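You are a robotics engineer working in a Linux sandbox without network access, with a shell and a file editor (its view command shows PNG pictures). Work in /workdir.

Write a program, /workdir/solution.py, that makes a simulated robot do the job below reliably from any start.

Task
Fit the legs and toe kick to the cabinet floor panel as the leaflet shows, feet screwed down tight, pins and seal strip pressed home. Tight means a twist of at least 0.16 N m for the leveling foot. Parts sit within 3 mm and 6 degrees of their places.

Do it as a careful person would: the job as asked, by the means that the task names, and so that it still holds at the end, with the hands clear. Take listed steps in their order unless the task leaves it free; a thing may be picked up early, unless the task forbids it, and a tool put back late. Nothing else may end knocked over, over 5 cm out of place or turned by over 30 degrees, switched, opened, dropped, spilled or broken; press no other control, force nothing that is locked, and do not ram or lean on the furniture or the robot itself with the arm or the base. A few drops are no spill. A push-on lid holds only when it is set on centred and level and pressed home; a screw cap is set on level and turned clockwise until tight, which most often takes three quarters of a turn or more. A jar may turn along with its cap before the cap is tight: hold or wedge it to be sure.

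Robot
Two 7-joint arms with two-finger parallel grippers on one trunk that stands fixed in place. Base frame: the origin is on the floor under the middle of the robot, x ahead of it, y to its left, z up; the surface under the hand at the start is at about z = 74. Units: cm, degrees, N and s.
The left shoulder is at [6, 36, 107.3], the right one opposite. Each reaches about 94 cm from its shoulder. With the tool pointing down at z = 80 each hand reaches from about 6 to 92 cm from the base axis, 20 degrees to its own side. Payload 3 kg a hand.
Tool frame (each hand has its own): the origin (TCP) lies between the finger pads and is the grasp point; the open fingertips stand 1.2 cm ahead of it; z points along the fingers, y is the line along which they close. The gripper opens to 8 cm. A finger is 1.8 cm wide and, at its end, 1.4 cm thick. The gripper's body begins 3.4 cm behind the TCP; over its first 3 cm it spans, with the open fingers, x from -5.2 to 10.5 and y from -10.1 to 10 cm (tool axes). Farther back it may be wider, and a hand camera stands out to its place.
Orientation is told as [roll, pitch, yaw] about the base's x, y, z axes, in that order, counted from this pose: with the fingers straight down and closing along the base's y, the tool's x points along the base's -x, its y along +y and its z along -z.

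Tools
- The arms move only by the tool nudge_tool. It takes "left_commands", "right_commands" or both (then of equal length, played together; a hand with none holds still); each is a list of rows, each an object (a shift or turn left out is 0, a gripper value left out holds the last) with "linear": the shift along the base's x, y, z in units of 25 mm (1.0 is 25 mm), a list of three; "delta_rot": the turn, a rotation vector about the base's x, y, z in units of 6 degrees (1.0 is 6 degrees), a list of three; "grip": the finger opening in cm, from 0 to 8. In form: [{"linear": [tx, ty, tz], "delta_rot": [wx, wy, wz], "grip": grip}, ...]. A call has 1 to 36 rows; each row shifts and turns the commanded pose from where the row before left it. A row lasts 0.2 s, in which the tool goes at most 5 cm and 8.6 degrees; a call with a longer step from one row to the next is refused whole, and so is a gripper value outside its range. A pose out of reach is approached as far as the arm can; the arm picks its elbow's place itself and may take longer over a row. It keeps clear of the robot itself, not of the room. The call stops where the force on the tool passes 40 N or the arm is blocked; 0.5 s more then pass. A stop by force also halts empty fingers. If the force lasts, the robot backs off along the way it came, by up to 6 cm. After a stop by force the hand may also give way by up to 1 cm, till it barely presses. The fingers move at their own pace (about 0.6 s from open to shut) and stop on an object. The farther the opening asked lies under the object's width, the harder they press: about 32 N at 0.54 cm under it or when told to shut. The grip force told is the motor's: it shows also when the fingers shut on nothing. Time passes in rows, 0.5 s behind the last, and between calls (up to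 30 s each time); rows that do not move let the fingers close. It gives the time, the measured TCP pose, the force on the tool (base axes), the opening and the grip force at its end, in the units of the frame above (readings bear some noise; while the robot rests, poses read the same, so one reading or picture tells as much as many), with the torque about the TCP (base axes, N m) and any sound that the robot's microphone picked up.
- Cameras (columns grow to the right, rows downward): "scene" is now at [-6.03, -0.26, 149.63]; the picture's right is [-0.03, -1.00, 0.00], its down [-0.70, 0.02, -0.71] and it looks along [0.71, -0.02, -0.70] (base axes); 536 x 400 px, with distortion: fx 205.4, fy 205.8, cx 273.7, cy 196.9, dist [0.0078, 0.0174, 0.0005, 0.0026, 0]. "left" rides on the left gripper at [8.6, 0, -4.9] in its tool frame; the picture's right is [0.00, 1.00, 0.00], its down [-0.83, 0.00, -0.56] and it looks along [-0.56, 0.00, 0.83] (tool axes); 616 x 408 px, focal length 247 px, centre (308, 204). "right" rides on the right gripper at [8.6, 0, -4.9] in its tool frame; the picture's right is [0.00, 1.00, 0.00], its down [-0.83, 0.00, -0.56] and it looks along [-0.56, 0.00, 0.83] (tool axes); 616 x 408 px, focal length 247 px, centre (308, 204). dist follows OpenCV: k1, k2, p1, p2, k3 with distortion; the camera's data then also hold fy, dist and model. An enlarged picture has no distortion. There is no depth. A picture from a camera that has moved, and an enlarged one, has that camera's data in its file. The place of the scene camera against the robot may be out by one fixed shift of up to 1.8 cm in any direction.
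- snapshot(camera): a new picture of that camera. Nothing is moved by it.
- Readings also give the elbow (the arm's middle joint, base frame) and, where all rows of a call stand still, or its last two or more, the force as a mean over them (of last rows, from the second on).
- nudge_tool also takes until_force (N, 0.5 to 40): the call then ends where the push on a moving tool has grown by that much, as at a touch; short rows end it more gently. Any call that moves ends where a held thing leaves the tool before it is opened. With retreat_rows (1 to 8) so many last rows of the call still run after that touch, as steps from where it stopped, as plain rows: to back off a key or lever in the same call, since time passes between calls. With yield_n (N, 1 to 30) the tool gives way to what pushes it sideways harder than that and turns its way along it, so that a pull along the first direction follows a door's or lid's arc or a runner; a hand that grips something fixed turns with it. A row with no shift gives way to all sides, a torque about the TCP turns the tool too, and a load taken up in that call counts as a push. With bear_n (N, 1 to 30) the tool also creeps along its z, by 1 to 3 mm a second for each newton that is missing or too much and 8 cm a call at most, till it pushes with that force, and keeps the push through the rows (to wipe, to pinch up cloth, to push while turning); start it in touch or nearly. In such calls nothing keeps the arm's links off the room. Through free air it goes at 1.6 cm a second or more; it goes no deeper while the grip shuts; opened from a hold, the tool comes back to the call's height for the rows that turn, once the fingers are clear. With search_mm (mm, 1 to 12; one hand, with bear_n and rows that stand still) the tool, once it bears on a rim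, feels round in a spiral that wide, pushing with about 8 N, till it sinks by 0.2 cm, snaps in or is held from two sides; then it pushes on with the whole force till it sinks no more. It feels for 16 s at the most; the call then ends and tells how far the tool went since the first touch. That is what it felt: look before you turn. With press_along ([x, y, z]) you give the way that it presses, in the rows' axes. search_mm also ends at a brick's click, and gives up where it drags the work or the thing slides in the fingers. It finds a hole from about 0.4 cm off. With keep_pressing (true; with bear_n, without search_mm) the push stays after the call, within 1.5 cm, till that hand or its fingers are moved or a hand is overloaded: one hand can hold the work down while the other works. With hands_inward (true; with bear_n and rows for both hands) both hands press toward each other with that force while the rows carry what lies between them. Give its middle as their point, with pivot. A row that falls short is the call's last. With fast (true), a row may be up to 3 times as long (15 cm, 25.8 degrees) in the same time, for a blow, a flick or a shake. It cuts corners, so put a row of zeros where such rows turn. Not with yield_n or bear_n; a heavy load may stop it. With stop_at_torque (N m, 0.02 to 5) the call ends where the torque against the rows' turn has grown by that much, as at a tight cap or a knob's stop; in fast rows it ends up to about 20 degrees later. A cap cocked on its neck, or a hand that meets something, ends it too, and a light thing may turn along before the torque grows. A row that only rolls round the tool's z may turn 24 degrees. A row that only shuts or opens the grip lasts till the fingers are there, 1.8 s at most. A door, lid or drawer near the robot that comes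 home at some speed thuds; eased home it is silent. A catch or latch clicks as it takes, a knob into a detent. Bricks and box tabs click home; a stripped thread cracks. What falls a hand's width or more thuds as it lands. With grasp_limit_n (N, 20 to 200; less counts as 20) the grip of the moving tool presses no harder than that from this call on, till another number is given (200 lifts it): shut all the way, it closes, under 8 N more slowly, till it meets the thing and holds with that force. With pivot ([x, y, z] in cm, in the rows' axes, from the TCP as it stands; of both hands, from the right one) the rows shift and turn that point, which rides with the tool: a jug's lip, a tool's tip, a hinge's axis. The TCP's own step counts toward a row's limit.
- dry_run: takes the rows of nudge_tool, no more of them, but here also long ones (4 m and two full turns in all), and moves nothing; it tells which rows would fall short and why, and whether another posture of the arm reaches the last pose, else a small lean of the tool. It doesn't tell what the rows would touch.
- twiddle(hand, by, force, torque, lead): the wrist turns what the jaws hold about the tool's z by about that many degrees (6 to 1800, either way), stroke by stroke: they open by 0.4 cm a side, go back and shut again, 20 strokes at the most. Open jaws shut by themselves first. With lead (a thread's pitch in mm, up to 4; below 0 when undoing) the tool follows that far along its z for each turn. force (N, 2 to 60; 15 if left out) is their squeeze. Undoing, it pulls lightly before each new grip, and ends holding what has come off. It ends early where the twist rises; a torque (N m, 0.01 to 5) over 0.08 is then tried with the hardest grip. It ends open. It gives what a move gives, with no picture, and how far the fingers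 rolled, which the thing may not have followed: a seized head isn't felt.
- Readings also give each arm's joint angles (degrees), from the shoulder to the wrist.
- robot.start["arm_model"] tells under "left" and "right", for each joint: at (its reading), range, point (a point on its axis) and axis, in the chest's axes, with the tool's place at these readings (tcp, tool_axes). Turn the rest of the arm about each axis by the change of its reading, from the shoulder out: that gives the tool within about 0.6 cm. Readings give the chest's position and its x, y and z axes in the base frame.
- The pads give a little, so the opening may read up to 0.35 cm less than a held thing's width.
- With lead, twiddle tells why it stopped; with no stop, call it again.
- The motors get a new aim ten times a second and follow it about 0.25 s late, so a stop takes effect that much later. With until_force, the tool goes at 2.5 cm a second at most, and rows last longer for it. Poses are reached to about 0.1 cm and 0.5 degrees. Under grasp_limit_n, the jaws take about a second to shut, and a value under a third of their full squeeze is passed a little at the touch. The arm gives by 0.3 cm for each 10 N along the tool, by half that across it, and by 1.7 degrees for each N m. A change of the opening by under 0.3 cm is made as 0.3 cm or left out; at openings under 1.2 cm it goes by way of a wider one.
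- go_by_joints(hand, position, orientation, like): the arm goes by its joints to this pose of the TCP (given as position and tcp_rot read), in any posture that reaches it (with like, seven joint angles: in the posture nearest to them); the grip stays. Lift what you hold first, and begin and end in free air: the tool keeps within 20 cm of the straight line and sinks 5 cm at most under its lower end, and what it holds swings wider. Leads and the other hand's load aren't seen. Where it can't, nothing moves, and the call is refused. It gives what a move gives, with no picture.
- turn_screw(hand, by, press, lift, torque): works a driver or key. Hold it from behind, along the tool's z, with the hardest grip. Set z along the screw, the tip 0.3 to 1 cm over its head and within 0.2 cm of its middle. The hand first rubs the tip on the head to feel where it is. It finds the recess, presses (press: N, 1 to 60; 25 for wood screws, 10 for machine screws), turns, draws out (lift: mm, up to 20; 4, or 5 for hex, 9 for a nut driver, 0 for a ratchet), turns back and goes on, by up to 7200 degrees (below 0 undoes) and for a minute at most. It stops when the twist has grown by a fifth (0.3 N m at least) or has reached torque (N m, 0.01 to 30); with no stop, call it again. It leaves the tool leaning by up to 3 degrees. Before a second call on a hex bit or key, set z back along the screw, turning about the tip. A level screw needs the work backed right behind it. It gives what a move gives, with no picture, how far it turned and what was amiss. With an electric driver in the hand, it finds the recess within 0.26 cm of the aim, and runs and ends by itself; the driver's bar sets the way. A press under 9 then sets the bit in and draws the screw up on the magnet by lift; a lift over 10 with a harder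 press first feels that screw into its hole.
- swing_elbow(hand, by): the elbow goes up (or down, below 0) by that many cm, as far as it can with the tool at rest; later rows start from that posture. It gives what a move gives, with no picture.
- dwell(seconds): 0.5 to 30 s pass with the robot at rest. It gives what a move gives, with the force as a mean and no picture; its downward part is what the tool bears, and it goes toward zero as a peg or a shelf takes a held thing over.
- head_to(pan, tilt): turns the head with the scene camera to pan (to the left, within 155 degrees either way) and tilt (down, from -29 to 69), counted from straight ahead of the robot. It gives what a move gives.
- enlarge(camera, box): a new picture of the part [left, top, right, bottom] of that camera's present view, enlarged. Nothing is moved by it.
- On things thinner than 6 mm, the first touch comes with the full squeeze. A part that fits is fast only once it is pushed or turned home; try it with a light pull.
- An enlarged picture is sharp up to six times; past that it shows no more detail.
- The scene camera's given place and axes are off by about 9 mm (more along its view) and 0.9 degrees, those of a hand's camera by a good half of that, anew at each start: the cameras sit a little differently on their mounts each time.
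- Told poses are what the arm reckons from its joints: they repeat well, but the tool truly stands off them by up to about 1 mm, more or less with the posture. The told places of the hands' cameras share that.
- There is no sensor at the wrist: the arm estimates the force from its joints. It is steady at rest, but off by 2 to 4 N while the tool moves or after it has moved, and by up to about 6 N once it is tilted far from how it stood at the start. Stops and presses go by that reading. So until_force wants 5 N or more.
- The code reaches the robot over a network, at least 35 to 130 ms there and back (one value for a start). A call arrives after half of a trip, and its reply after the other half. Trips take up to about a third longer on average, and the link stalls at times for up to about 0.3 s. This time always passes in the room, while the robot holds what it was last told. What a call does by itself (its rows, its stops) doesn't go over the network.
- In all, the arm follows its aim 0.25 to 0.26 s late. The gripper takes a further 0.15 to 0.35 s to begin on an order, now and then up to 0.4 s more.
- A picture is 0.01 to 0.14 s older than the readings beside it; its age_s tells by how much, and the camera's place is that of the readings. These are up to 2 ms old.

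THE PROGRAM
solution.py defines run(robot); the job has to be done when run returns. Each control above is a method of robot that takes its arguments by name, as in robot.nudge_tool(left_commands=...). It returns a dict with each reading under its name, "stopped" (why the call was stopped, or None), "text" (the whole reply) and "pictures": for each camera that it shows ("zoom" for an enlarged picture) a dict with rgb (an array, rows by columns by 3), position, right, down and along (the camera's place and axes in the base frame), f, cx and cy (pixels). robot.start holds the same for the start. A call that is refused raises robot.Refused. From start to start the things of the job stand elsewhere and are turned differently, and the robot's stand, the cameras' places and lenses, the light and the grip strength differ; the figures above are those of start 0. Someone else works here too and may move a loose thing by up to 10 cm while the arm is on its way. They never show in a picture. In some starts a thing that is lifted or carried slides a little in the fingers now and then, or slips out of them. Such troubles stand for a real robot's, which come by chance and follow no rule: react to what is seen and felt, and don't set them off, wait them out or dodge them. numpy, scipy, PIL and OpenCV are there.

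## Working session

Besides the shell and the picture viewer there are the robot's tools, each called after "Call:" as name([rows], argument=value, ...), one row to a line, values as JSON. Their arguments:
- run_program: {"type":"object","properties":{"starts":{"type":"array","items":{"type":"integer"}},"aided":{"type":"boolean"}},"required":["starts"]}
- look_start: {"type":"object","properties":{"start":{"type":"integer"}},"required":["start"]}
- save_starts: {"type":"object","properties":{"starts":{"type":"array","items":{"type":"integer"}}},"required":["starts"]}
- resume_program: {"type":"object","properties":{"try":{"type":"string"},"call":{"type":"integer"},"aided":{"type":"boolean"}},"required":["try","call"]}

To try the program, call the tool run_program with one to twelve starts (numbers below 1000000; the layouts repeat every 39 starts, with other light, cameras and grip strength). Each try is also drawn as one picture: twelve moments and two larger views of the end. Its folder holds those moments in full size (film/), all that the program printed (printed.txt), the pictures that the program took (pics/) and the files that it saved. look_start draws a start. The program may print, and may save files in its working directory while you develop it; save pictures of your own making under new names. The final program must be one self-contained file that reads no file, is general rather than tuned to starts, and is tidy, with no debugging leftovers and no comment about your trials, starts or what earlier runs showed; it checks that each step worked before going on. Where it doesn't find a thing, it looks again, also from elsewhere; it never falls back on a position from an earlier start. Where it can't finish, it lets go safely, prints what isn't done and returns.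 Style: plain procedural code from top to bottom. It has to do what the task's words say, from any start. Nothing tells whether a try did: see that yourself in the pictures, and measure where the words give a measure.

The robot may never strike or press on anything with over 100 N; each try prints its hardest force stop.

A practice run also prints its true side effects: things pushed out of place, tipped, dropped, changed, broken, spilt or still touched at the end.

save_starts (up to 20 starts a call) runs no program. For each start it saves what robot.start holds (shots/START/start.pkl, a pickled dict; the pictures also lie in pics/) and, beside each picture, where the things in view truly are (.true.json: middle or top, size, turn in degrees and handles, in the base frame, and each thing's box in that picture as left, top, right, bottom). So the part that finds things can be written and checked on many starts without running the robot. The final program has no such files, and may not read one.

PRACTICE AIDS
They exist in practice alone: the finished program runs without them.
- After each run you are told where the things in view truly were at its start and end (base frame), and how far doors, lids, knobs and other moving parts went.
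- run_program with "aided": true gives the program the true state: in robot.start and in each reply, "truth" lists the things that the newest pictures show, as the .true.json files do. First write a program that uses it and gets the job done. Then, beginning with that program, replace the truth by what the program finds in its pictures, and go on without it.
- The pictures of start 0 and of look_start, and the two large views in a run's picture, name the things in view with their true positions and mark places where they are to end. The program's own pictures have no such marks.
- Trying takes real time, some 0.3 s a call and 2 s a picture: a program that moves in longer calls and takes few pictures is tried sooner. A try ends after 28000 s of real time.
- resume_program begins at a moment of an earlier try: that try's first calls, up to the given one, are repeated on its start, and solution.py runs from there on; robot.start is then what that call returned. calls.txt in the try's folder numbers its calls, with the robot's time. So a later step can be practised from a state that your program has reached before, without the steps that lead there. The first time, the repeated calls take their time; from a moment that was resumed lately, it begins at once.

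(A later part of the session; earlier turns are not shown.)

```bash
cd /workdir; ls; wc -l src/*.py; ls runs | tail -30
```

```text
dev
pics
runs
shots
solution.py
src
start0
   203 src/a_geo.py
   219 src/b_vis.py
    96 src/c_search.py
   304 src/d_arm.py
    34 src/dev_hooks.py
   146 src/e_find.py
   114 src/f_plan.py
   626 src/g_steps.py
   101 src/h_main.py
    38 src/x_drop.py
    22 src/x_end.py
    13 src/x_resume.py
    33 src/x_test1.py
    84 src/x_test2.py
    40 src/x_test3.py
  2073 total
018_start14
018_start16
018_start17
018_start18
018_start2
018_start4
018_start5
018_start6
019_start12
019_start13
019_start15
019_start19
019_start3
019_start39
019_start40
019_start45
019_start50
019_start7
019_start8
019_start9
020_start78
020_start80
020_start82
020_start83
020_start88
020_start92
020_start94
020_start95
020_start96
020_start97
```

```bash
cd /workdir; cat src/a_geo.py src/d_arm.py
```

```text
"""Fits sockets, pins, legs, clips, feet, toe kick and seal strip to a cabinet floor panel.

Lengths are in cm, angles in degrees, poses are 4 x 4 matrices in the base frame.
Each part is a small solid model whose outline is fitted to the hand cameras' pictures.
"""
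from itertools import product

import cv2
import numpy as np
from scipy.ndimage import gaussian_filter1d, map_coordinates, maximum_filter1d
from scipy.optimize import least_squares
from scipy.spatial import ConvexHull
from scipy.spatial.transform import Rotation
from scipy.special import expit
import pickle, time, os  #DEV

HANDS = ('left', 'right')
TABLE = 74.0
UP = np.array([0.0, 0.0, 1.0])
inv = np.linalg.inv
norm = np.linalg.norm


# ---------------------------------------------------------------- poses

def shift(x=0.0, y=0.0, z=0.0):
    pose = np.eye(4)
    pose[:3, 3] = x, y, z
    return pose


def turn(x=0.0, y=0.0, z=0.0):
    """The pose for a rotation vector."""
    pose = np.eye(4)
    pose[:3, :3] = Rotation.from_rotvec([x, y, z], degrees=True).as_matrix()
    return pose


def rotation_of(pose):
    return Rotation.from_matrix(pose[:3, :3]).as_rotvec(degrees=True)


def apply(pose, points):
    return np.asarray(points, float) @ pose[:3, :3].T + pose[:3, 3]


def apply_each(poses, points):
    return points @ poses[..., :3, :3].swapaxes(-1, -2) + poses[..., None, :3, 3]


def wrap(angle, period=360.0):
    return (angle + period / 2) % period - period / 2


def heading(vector):
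    return np.degrees(np.arctan2(vector[1], vector[0]))


def lean_of(pose):
    return np.degrees(np.arccos(np.clip(pose[2, 2], -1, 1)))


def level_pose(pose):
    return shift(*pose[:3, 3]) @ turn(z=heading(pose[:3, 0]))


def unit(vectors):
    return vectors / (norm(vectors, axis=-1, keepdims=True) + 1e-12)


# ---------------------------------------------------------------- models of the parts

def circle(radius, x=0.0, y=0.0, start=0.0, end=360.0, count=32):
    a = np.radians(np.linspace(start, end, count, endpoint=end - start < 360))
    return np.c_[x + radius * np.cos(a), y + radius * np.sin(a)]


def rectangle(x0, x1, y0, y1):
    return np.array([[x0, y0], [x1, y0], [x1, y1], [x0, y1]], float)


def planes_of(points):
    return np.unique(ConvexHull(points).equations.round(6), axis=0)


def along_sides(outline, spacing):
    """Points along a polygon, with the side's direction and the length that each stands for."""
    rows = []
    for a, b in zip(outline, np.roll(outline, -1, 0)):
        count = max(1, round(norm(b - a) / spacing))
        rows += [[*(a + (b - a) * (k + 0.5) / count), *unit(b - a), norm(b - a) / count] for k in range(count)]
    return np.array(rows)


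def prism(outline, low, high, spacing, pose=np.eye(4)):
    """Corners and edges of a prism.

    Each edge row holds a point, its tangent, the normals of the two faces that meet there,
    the length it stands for, and 1 where the edge is sharp (0 on a curved wall).
    """
    edges = [[x, y, z, tx, ty, 0, ty, -tx, 0, 0, 0, facing, length, 1]
             for x, y, tx, ty, length in along_sides(outline, spacing) for z, facing in ((low, -1), (high, 1))]
    sides = unit(np.roll(outline, -1, 0) - outline)
    count = max(1, round((high - low) / spacing))
    for p, a, b in zip(outline, np.roll(sides, 1, 0), sides):
        for z in low + (high - low) * (np.arange(count) + 0.5) / count:
            edges.append([*p, z, 0, 0, 1, a[1], -a[0], 0, b[1], -b[0], 0, (high - low) / count, a @ b < 0.7])
    edges = np.array(edges, float)
    edges[:, :12] = edges[:, :12] @ np.kron(np.eye(4), pose[:3, :3].T)
    return apply(pose, [[*p, z] for p in outline for z in (low, high)]), edges


def build(colour, prisms, rims=(), spacing=0.25):
    """A model made of prisms (outline, bottom, top, turn) and rims on level faces (outline, height, facing, weight)."""
    pieces, edges = zip(*(prism(*numbers[:3], spacing, *numbers[3:]) for numbers in prisms))
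    edges = list(np.vstack(edges))
    for outline, z, facing, weight in rims:
        for x, y, tx, ty, length in along_sides(outline, spacing):
            edges.append([x, y, z, tx, ty, 0, 0, 0, facing, 0, 0, facing, length * weight, 1])
    edges, corners = np.array(edges, float), np.vstack(pieces)
    skin = edges[np.unique((edges[:, :3] / 0.45).round(), axis=0, return_index=True)[1], :3]
    middle = (corners.min(0) + corners.max(0)) / 2
    return dict(colour=colour, edges=edges, pieces=list(pieces), solids=[planes_of(p) for p in pieces], skin=skin,
                corners=corners, middle=middle, radius=norm(corners - middle, axis=1).max())


BIG_HOLES = [(x, y) for x in (-9.7, 7.3) for y in (11.2, -11.2)]
TAB = 3.6
SMALL_HOLES = [(x, y - TAB * np.sign(y)) for x, y in BIG_HOLES]
FLANGE = np.vstack([circle(1.3, -1.08, 1.08, 90, 180, 6), circle(1.3, -1.08, -1.08, 180, 270, 6),
                    [[1.7, -2.38], [2.2, -2.25]], circle(1.0, 3.68, -0.5, -63, 0, 5),
                    circle(1.0, 3.68, 0.5, 0, 63, 5), [[2.2, 2.25], [1.7, 2.38]]])
PANEL = rectangle(-14, 14, -15.25, 15.25)
CHANNEL = np.array([[-1.05, 0], [-0.81, 0], [-0.81, 0.9], [0.81, 0.9], [0.81, 0], [1.05, 0], [1.05, 1.2], [-1.05, 1.2]])
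TONGUE = np.array([[-1, 0], [1, 0], [1, 3.05], [0.72, 3.4], [-0.72, 3.4], [-1, 3.05]])

MODELS = {
    'panel': build('white', [(PANEL, -1.8, 0)], spacing=0.8),
    'socket': build('black', [(circle(0.73, count=20), -1.1, 0), (FLANGE, 0, 0.5), (circle(2.095), 0.5, 2.2)],
                    [(rectangle(-1.225, 1.225, -1.225, 1.225), 2.2, 1, 1.5), (circle(0.42, TAB, count=16), 0.5, 1, 2),
                     (circle(0.42, TAB, count=16), 0, -1, 2)]),
    'pin': build('red', [(circle(0.22, count=16), -1.78, -1.58), (circle(0.396, count=20), -1.58, 0.06),
                         (circle(0.76), 0.06, 1.17)], spacing=0.15),
    'leg': build('black', [(rectangle(-1.16, 1.16, -1.16, 1.16), 0.05, 1.8), (circle(1.6), 1.8, 7.17)],
                 [(circle(1.05), 7.2, 1, 1.5)], 0.2),
    'clip': build('yellow', [(circle(2.15), 0, 1.2), (rectangle(1.9, 3.0, -1, 1), 0, 1.2),
                             (TONGUE, 3.0, 3.3, turn(y=90) @ turn(z=90))],
                  [(circle(1.65), 1.2, 1, 1), (circle(1.65), 0, -1, 1)]),
    'foot': build('grey', [(circle(1.0, count=24), -2.0, 0), (circle(2.315), 0, 1.4)]),
    'board': build('wood', [(rectangle(-0.8, 0.8, -15.25, 15.25), 0, 8.3)]
                   + [(rectangle(-1.6, -0.8, y - 1.5, y + 1.5), 3.55, 4.95) for y in (11.2, -11.2)], spacing=0.5),
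    'seal': build('rubber', [(CHANNEL, -15.25, 15.25, turn(x=90))], spacing=0.5),
    'socket tray': build('wood', [(rectangle(-10.5, 10.5, -10.75, 10.75), 0, 2.6)], spacing=0.8),
    'foot tray': build('wood', [(rectangle(-7.25, 7.25, -6.7, 6.7), 0, 2.6)], spacing=0.8),
    'rest': build('wood', [(rectangle(-2.7, 2.7, -11, 11), 0, 0.6)]
                  + [(rectangle(x, x + 0.7, y - 1.3, y + 1.3), 0.6, 1.9) for x in (-1.6, 0.9) for y in (-7.2, 7.2)]),
    'leaflet': build('white', [(np.array([[0, 0], [19.2, 0], [14.85, 25.7]]), -21, 21)], spacing=0.8),
}

# The panel's sides are not white, so its top face alone counts, with the holes and the tape on it.
MODELS['panel']['edges'] = build('white', [(PANEL, -0.01, 0)], [(circle(0.75, *p), 0, 1, 4) for p in BIG_HOLES]
                                 + [(circle(0.41, *p, count=16), 0, 1, 4) for p in SMALL_HOLES]
                                 + [(np.array([[12.8, -15.0], [12.8, 15.0]]), 0, 1, 0.5)], 0.8)['edges']

# Only their ends tell where the long parts lie lengthwise, so the edges there count fourfold.
LONG = ('board', 'seal')
for name in LONG:
    MODELS[name]['edges'] = np.repeat(MODELS[name]['edges'], 1 + 3 * (abs(MODELS[name]['edges'][:, 1]) > 15.2), 0)

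# The turn about its own axis after which a part looks the same (0: it is round).
SYMMETRY = dict(panel=360, socket=360, pin=0, leg=90, clip=360, foot=0, board=360, seal=180)

# The directions, in a part's own frame, that can point down when it lies at rest; upright comes first.
DOWNS = {
    'panel': [(0, 0, -1)],
    'socket': [(0, 0, -1), (0.27, 0, -0.96), (0, 0.55, -0.84), (0, -0.55, -0.84), (-0.55, 0, -0.84),
               (0, 0.98, 0.19), (0, -0.98, 0.19), (-0.98, 0, 0.19), (0, 0, 1)],
    'pin': [(0, 0, -1), (1, 0, 0), (0, 0, 1)],
    'leg': [(0, 0, -1), (1, 0, 0), (0, 0, 1)],
    'clip': [(0, 0, -1), (1, 0, 0), (0.35, 0.94, 0), (0.35, -0.94, 0), (-0.39, 0, 0.92)],
    'foot': [(0, 0, -1), (0.82, 0, -0.57), (1, 0, 0), (0, 0, 1)],
    'board': [(0, 0, -1), (1, 0, 0), (-0.98, 0, -0.2)],
    'seal': [(0, 0, -1), (1, 0, 0), (0, 0, 1)],
}

# The leans at which a part may be set down on its way to upright; from some of them it topples further.
LEANS = dict(socket=(0, 30, 50, 100), pin=(90, 120), leg=(0, 90, 120), clip=(0, 25, 56, 90), foot=(0, 55, 75, 90),
             board=(), seal=(0, 56))


def resting(kind, down):
    """The pose of a part that rests on the plane z = 0 with its middle over the origin."""
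    down = unit(np.array(down, float))
    axis = np.cross(down, -UP)
    pose = turn(*(unit(axis) if norm(axis) > 1e-6 else np.eye(3)[0]) * np.degrees(np.arccos(-down[2])))
    x, y, _ = apply(pose, MODELS[kind]['middle'])
    return shift(-x, -y, -apply(pose, MODELS[kind]['corners'])[:, 2].min()) @ pose


def yaws_of(kind, pose, step):
    """The turns about the vertical that give a part in this pose a different look."""
    period = SYMMETRY[kind] if abs(pose[2, 2]) > 0.99 else 360
    return np.arange(0, max(period, 1), step)


# ---------------------------------------------------------------- the hands and the room round them

STATE = dict(robot=None, reading=None, things=[], held={}, snaps=0, bias={}, offset={}, mount={}, cast={})
DOWN = np.diag([-1.0, 1.0, -1.0, 1.0])
MOUNT = np.array([[0, -0.8266, -0.5628, 8.6], [1, 0, 0, 0], [0, -0.5628, 0.8266, -4.9], [0, 0, 0, 1]])
SIDE, OTHER = dict(left=1, right=-1), dict(left='right', right='left')


def slab(outline, half_width):
    return np.array([[x, y, z] for x, z in outline for y in (-half_width, half_width)], float)


# The hand's body, camera, rear box and wrist in the tool frame, each a little larger than it is.
HAND_BODY = [slab([(-3.0, -3.2), (3.0, -3.2), (3.2, -10), (-3.2, -10)], 10.6),
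             slab([(8.55, -4.0), (10.8, -6.5), (9.0, -8.2), (2.8, -9), (2.8, -5)], 2.5),
             slab([(-5.4, -4.3), (-2.8, -4.3), (-2.8, -9), (-5.4, -9)], 2.5),
             np.array([[*p, z] for p in circle(6.7, count=8) for z in (-9.5, -28)])]


def finger_pieces(opening):
    sections = [[(1.2, 0, 1.45), (-1.0, 0, 1.65)], [(-1.0, 0.4, 1.75), (-3.4, 0.3, 2.8)]]
    return [np.array([[x, side * (opening / 2 + y), z] for x in (-0.92, 0.92) for z, *ys in rows for y in ys])
            for side in (-1, 1) for rows in sections]


def surface_of(corners, spacing):
    """Points spread over those faces of a convex piece of the hand that are not turned to the arm."""
    hull = ConvexHull(corners)
    shares = sorted(((i, j, 24 - i - j) for i in range(25) for j in range(25 - i)), key=np.count_nonzero)
    points = np.einsum('sk,tkd->std', shares, corners[hull.simplices[hull.equations[:, 2] > -0.8]]).reshape(-1, 3) / 24
    return points[np.unique((points / spacing).round(), axis=0, return_index=True)[1]]


BODY_POINTS = np.vstack([surface_of(corners, spacing) for corners, spacing in zip(HAND_BODY, (1.0, 1.0, 1.0, 2.5))])
FINGER_POINTS = np.vstack([surface_of(corners, 0.45) for corners in finger_pieces(1.0)])


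def finger_points(opening):
    return FINGER_POINTS + np.multiply.outer((opening - 1) / 2, np.sign(FINGER_POINTS) * [0, 1, 0])


def things(kind=None, **features):
    return [t for t in STATE['things']
            if kind in (None, t['kind']) and all(t.get(name) == value for name, value in features.items())]


def middle_of(thing):
    return apply(thing['pose'], MODELS[thing['kind']]['middle'])


def others(*left_out):
    """All things that stand on the bench, but for those named."""
    return [t for t in things() if t['state'] not in ('held', 'lost') and not any(t is u for u in left_out)]


def solids_of(standing):
    return [(middle_of(t), MODELS[t['kind']]['radius'], placed_solids(MODELS[t['kind']]['solids'], t['pose']))
            for t in standing]


# The map of the bench: the size of a cell, the place of the first, their number, and safety margins in cells.
CELL, FIRST_CELL, CELLS, MARGINS = 0.15, np.array([35.0, -66.0]), (600, 880), (1, 3, 6, 9)


def cells_of(points):
    return tuple(((points[..., k] - FIRST_CELL[k]) / CELL + 0.5).astype(int).clip(0, CELLS[k] - 1) for k in (0, 1))


def room_of(standing, margins=MARGINS):
    """Maps of how high the bench and these things on it stand, with the things widened by each margin."""
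    heights = np.full(CELLS, TABLE, np.float32)
    for thing in standing:
        model = MODELS[thing['kind']]
        for corners, planes in zip(model['pieces'], placed_solids(model['solids'], thing['pose'])):
            box = tuple(slice(cells.min(), cells.max() + 1) for cells in cells_of(apply(thing['pose'], corners)))
            points, upper = FIRST_CELL + CELL * np.moveaxis(np.mgrid[box], 0, -1), planes[:, 2] > -1e-6
            z = -(points @ planes[:, :2].T + planes[:, 3]) / np.where(abs(planes[:, 2]) < 1e-6, 1e-6, planes[:, 2])
            top = z[..., upper].min(-1)
            heights[box] = np.maximum(heights[box], np.where(top > z[..., ~upper].max(-1), top, 0))
    return np.array([cv2.dilate(heights, cv2.getStructuringElement(cv2.MORPH_ELLIPSE, (2 * k + 1, 2 * k + 1)))
                     for k in margins])


def clearance(poses, points, maps):
    """For each map and pose, how far the points could still sink."""
    points = apply_each(poses, points)
    return (points[..., 2] - maps[(..., *cells_of(points))]).min(-1)


def hand_clearance(poses, opening, room):
    """The same for a hand, whose body keeps a wider margin than its fingers."""
    return np.minimum(clearance(poses, finger_points(opening), room[:-1]), clearance(poses, BODY_POINTS, room[1:]))


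def wrist_state(hand, poses):
    """For a tool pose, or many: how much reach is to spare, and the angle of the last joint."""
    x, y, z = np.einsum('...ij,...i->j...', poses[..., :3, :3], [6.0, 36.0 * SIDE[hand], 107.3] - poses[..., :3, 3])
    return 71.9 - np.hypot(np.hypot(x, y) - 8.8, z + 20.7), wrap(SIDE[hand] * heading([x, y]) + 45) - 45


def within_reach(hand, pose, spare):
    """The pose, drawn toward the shoulder until the arm has this much reach to spare."""
    while wrist_state(hand, pose)[0] < spare and pose[0, 3] > 40:
        pose = shift(*0.2 * unit(np.r_[[6.0, 36.0 * SIDE[hand]] - pose[:2, 3], 0])) @ pose
    return pose


def strain(hand, poses):
    """How near tool poses are to the arm's limits: 0 is easy, and more than 9 cannot be done."""
    reach, roll = wrist_state(hand, poses)
    return (99 * ((reach < 0.15) | (roll < -195) | (roll > 108) | (poses[..., 2, 2] > -0.55))
            + 0.6 * np.maximum(0, 1 - reach / 1.5) + np.maximum(0, abs(roll + 45) - 125) / 40)


# ---------------------------------------------------------------- moving

def call(name, **arguments):
    reply = getattr(STATE['robot'], name)(**arguments)
    if 'left_position' in reply:
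        STATE['reading'] = reply
    STATE['snaps'] += 'snap' in str(reply.get('heard'))
    dev_call(name, arguments, reply)  #DEV
    return reply


def read(hand, what):
    return np.array(STATE['reading'][f'{hand}_{what}'], float)


def tool(hand):
    pose = shift(*(read(hand, 'position') + STATE['bias'][hand] + STATE['offset'][hand]))
    pose[:3, :3] = Rotation.from_euler('xyz', read(hand, 'tcp_rot'), degrees=True).as_matrix()
    return pose @ DOWN


def posture(position, yaw, tilt=(0, 0, 0)):
    """The pose of a tool that points down, is turned by yaw and then leaned by a rotation vector."""
    return shift(*position) @ turn(*tilt) @ turn(z=yaw) @ DOWN


def numbers_of(hand, pose, roll=None):
    """Position, yaw and lean of a tool pose, with the yaw unwound as the last joint's range demands."""
    tilt = unit(np.cross(-UP, pose[:3, 2])) * (180 - lean_of(pose))
    yaw = heading((turn(*-tilt) @ pose @ DOWN)[:3, 0])
    roll = wrist_state(hand, pose)[1] if roll is None else roll
    about = heading(pose[:2, 3] - [6.0, 36.0 * SIDE[hand]]) + SIDE[hand] * roll
    return np.r_[pose[:3, 3], about + wrap(yaw - about), tilt]


def here(hand):
    return numbers_of(hand, tool(hand), read(hand, 'joint angles')[6])


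def between(start, end, pace):
    """Poses from one set of numbers to another, a row apart, starting and ending gently."""
    change = end - start
    length = max(norm(change[:3]) / pace, (abs(change[3]) + norm(change[4:])) / 8, 0.1)
    ease = [1 / 3, 2 / 3] if length > 2 and pace > 1 else []
    shares = np.cumsum([*ease, *np.ones(int(np.ceil(length - len(ease)))), *ease[::-1]])
    return [posture(n[:3], n[3], n[4:]) for n in start + np.outer(shares / shares[-1], change)]


def rows_for(start, poses):
    return [dict(linear=list((b[:3, 3] - a[:3, 3]) / 2.5), delta_rot=list(rotation_of(b @ inv(a)) / 6))
            for a, b in zip([start, *poses], poses)]


def play(hand, rows, **options):
    """Plays rows for one hand and tells why they were stopped, if they were. A lost load raises."""
    for first in range(0, len(rows), 36):
        stopped = call('nudge_tool', **{f'{hand}_commands': rows[first:first + 36]}, **options)['stopped']
        load = STATE['held'].get(hand)
        if load and ('left the tool' in (stopped or '') or read(hand, 'opening') < load['width'] - 0.6):
            load.update(pose=tool(hand) @ load['grip'], state='lost')
            del STATE['held'][hand]
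            raise RuntimeError(f"the {load['kind']} slipped out of the fingers")
        if stopped:
            return stopped
    return None


def glide(hand, target, pace=3.5, grip=None, **options):
    """Goes straight to a pose; pace is in cm a row."""
    start = here(hand)
    end = numbers_of(hand, target)
    if abs(wrap(end[3] - start[3])) < 15:
        end[3] = start[3] + wrap(end[3] - start[3])
    rows = rows_for(tool(hand), [within_reach(hand, pose, 0) for pose in between(start, end, pace)])
    if grip is not None:
        rows[0]['grip'] = grip
    return play(hand, rows, **options)


def error_of(hand, target):
    now = tool(hand)
    return max(norm(target[:3, 3] - now[:3, 3]), 0.2 * norm(rotation_of(target @ inv(now))))


def step_to(hand, target, pace, **options):
    """A short, exact move. Turns smaller than the play in the joints are left out."""
    now = tool(hand)
    if norm(rotation_of(target @ inv(now))) > 0.6:
        return glide(hand, target, pace, **options)
    count = int(np.ceil(norm(target[:3, 3] - now[:3, 3]) / pace + 1e-6))
    return play(hand, [dict(linear=list((target[:3, 3] - now[:3, 3]) / count / 2.5))] * count, **options)


def settle(hand, target, within):
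    """Corrects what is left between the tool and a pose near it."""
    for _ in range(2):
        if error_of(hand, target) > within:
            step_to(hand, target, 1.0)
    return error_of(hand, target) < max(2 * within, 0.3)


def set_grip(hand, opening):
    play(hand, [dict(grip=min(float(opening), 8.0))])
    return float(read(hand, 'opening'))


def travel(hand, target, grip=None):
    """Goes up, across and down to a pose, as low as the things on the bench allow."""
    if wrist_state(hand, target)[0] < -0.1:
        raise RuntimeError(f'the {hand} hand does not reach where it is needed')
    start, end, load = here(hand), numbers_of(hand, target), STATE['held'].get(hand)
    level = max(start[2], end[2], 88 if things(state='lost') and not load else 0)
    across = np.array(between(*(np.r_[n[:2], level, n[3:]] for n in (start, end)), 0.8))
    room = room_of(others(), MARGINS[2:])
    gap = hand_clearance(across, max(read(hand, 'opening'), grip or 0), room).min()
    if load:
        gap = min(gap, clearance(across @ load['grip'], MODELS[load['kind']]['skin'], room[0]).min())
    level = max(level, min(level + 0.9 - gap, 104))
    over = [np.r_[n[:2], level, n[3:]] for n in (start, end)]
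    legs = [between(a, b, 3.5) for a, b in zip([start, *over], [*over, end]) if norm(a - b) > 0.01]
    rows = rows_for(tool(hand), [within_reach(hand, pose, 0) for pose in sum(legs, [])])
    if grip is not None and rows:
        rows[len(legs[0]) if level > start[2] + 0.01 and len(legs) > 1 else 0]['grip'] = grip
    stopped = play(hand, rows)
    if not settle(hand, target, 0.4):
        raise RuntimeError(f'the {hand} hand did not get where it was sent ({stopped})')


def arm_can(hand, targets):
    """Asks the robot whether the arm can go through these poses from where it is."""
    withdraw(OTHER[hand])
    stops = [here(hand), *(numbers_of(hand, target) for target in targets)]
    numbers = np.vstack([np.linspace(a, b, 9)[1:] for a, b in zip(stops, stops[1:])])
    rows = rows_for(tool(hand), [posture(n[:3], n[3], n[4:]) for n in numbers])
    reply = call('dry_run', **{f'{hand}_commands': rows})
    log('dry', reply['text'])  #DEV
    return f'{hand} hand would fall short' not in reply


def rest_pose(hand):
    return posture([48, 38 * SIDE[hand], 103], 0)


def withdraw(hand):
    if error_of(hand, rest_pose(hand)) > 3:
        travel(hand, rest_pose(hand))


# ---------------------------------------------------------------- looking

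def camera_of(picture):
    camera = shift(*picture['position'])
    camera[:3, :3] = Rotation.from_matrix(np.array([picture[k] for k in ('right', 'down', 'along')]).T).as_matrix()
    return camera


def look(hand, points=None):
    """A view from a hand's camera; with points, the part of it round them, enlarged."""
    if points is None:
        picture = call('snapshot', camera=hand)['pictures'][hand]
    else:
        lens = dict(camera=tool(hand) @ MOUNT @ STATE['mount'][hand], f=247.0, centre=np.array([308, 204]))
        pixels = project(lens, points)
        low, high = pixels.min(0) - 14, pixels.max(0) + 14
        half = np.array([308, 204]) * np.clip(((high - low) / [616, 408]).max(), 0.33, 0.99)
        centre = np.clip((low + high) / 2, half, [616, 408] - half)
        picture = call('enlarge', camera=hand, box=[int(v) for v in (*centre - half, *centre + half)])
        picture = picture['pictures']['zoom']
    told = camera_of(picture)
    if hand not in STATE['cast']:
        colours = cv2.blur(picture['rgb'], (5, 5)).reshape(-1, 3).astype(float)
        STATE['cast'][hand] = np.median(colours[colours[:, 2] >= np.percentile(colours[:, 2], 88)], 0)
    pose = shift(*STATE['offset'][hand]) @ told @ inv(MOUNT)
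    fingers = [apply(pose, corners) for corners in finger_pieces(read(hand, 'opening'))]
    view = make_view(picture, pose @ MOUNT @ STATE['mount'][hand], STATE['cast'][hand], fingers)
    view.update(tool=pose, told=told)
    view['blockers'] += [planes_of(apply(tool(OTHER[hand]), corners))
                         for corners in HAND_BODY + finger_pieces(read(OTHER[hand], 'opening'))]
    for holder, part in STATE['held'].items():
        part['pose'] = tool(holder) @ part['grip']
    dev_view(hand, picture, view)  #DEV
    return view


def viewpoint(hand, point, yaw, pitch, distance):
    """A tool pose from which the camera looks at a point, drawn back as far as the arm's reach demands."""
    pose = posture([0, 0, 0], yaw) @ turn(y=pitch)
    return within_reach(hand, shift(*(point - apply(pose @ MOUNT, [0, 0, distance]))) @ pose, 1.5)
```

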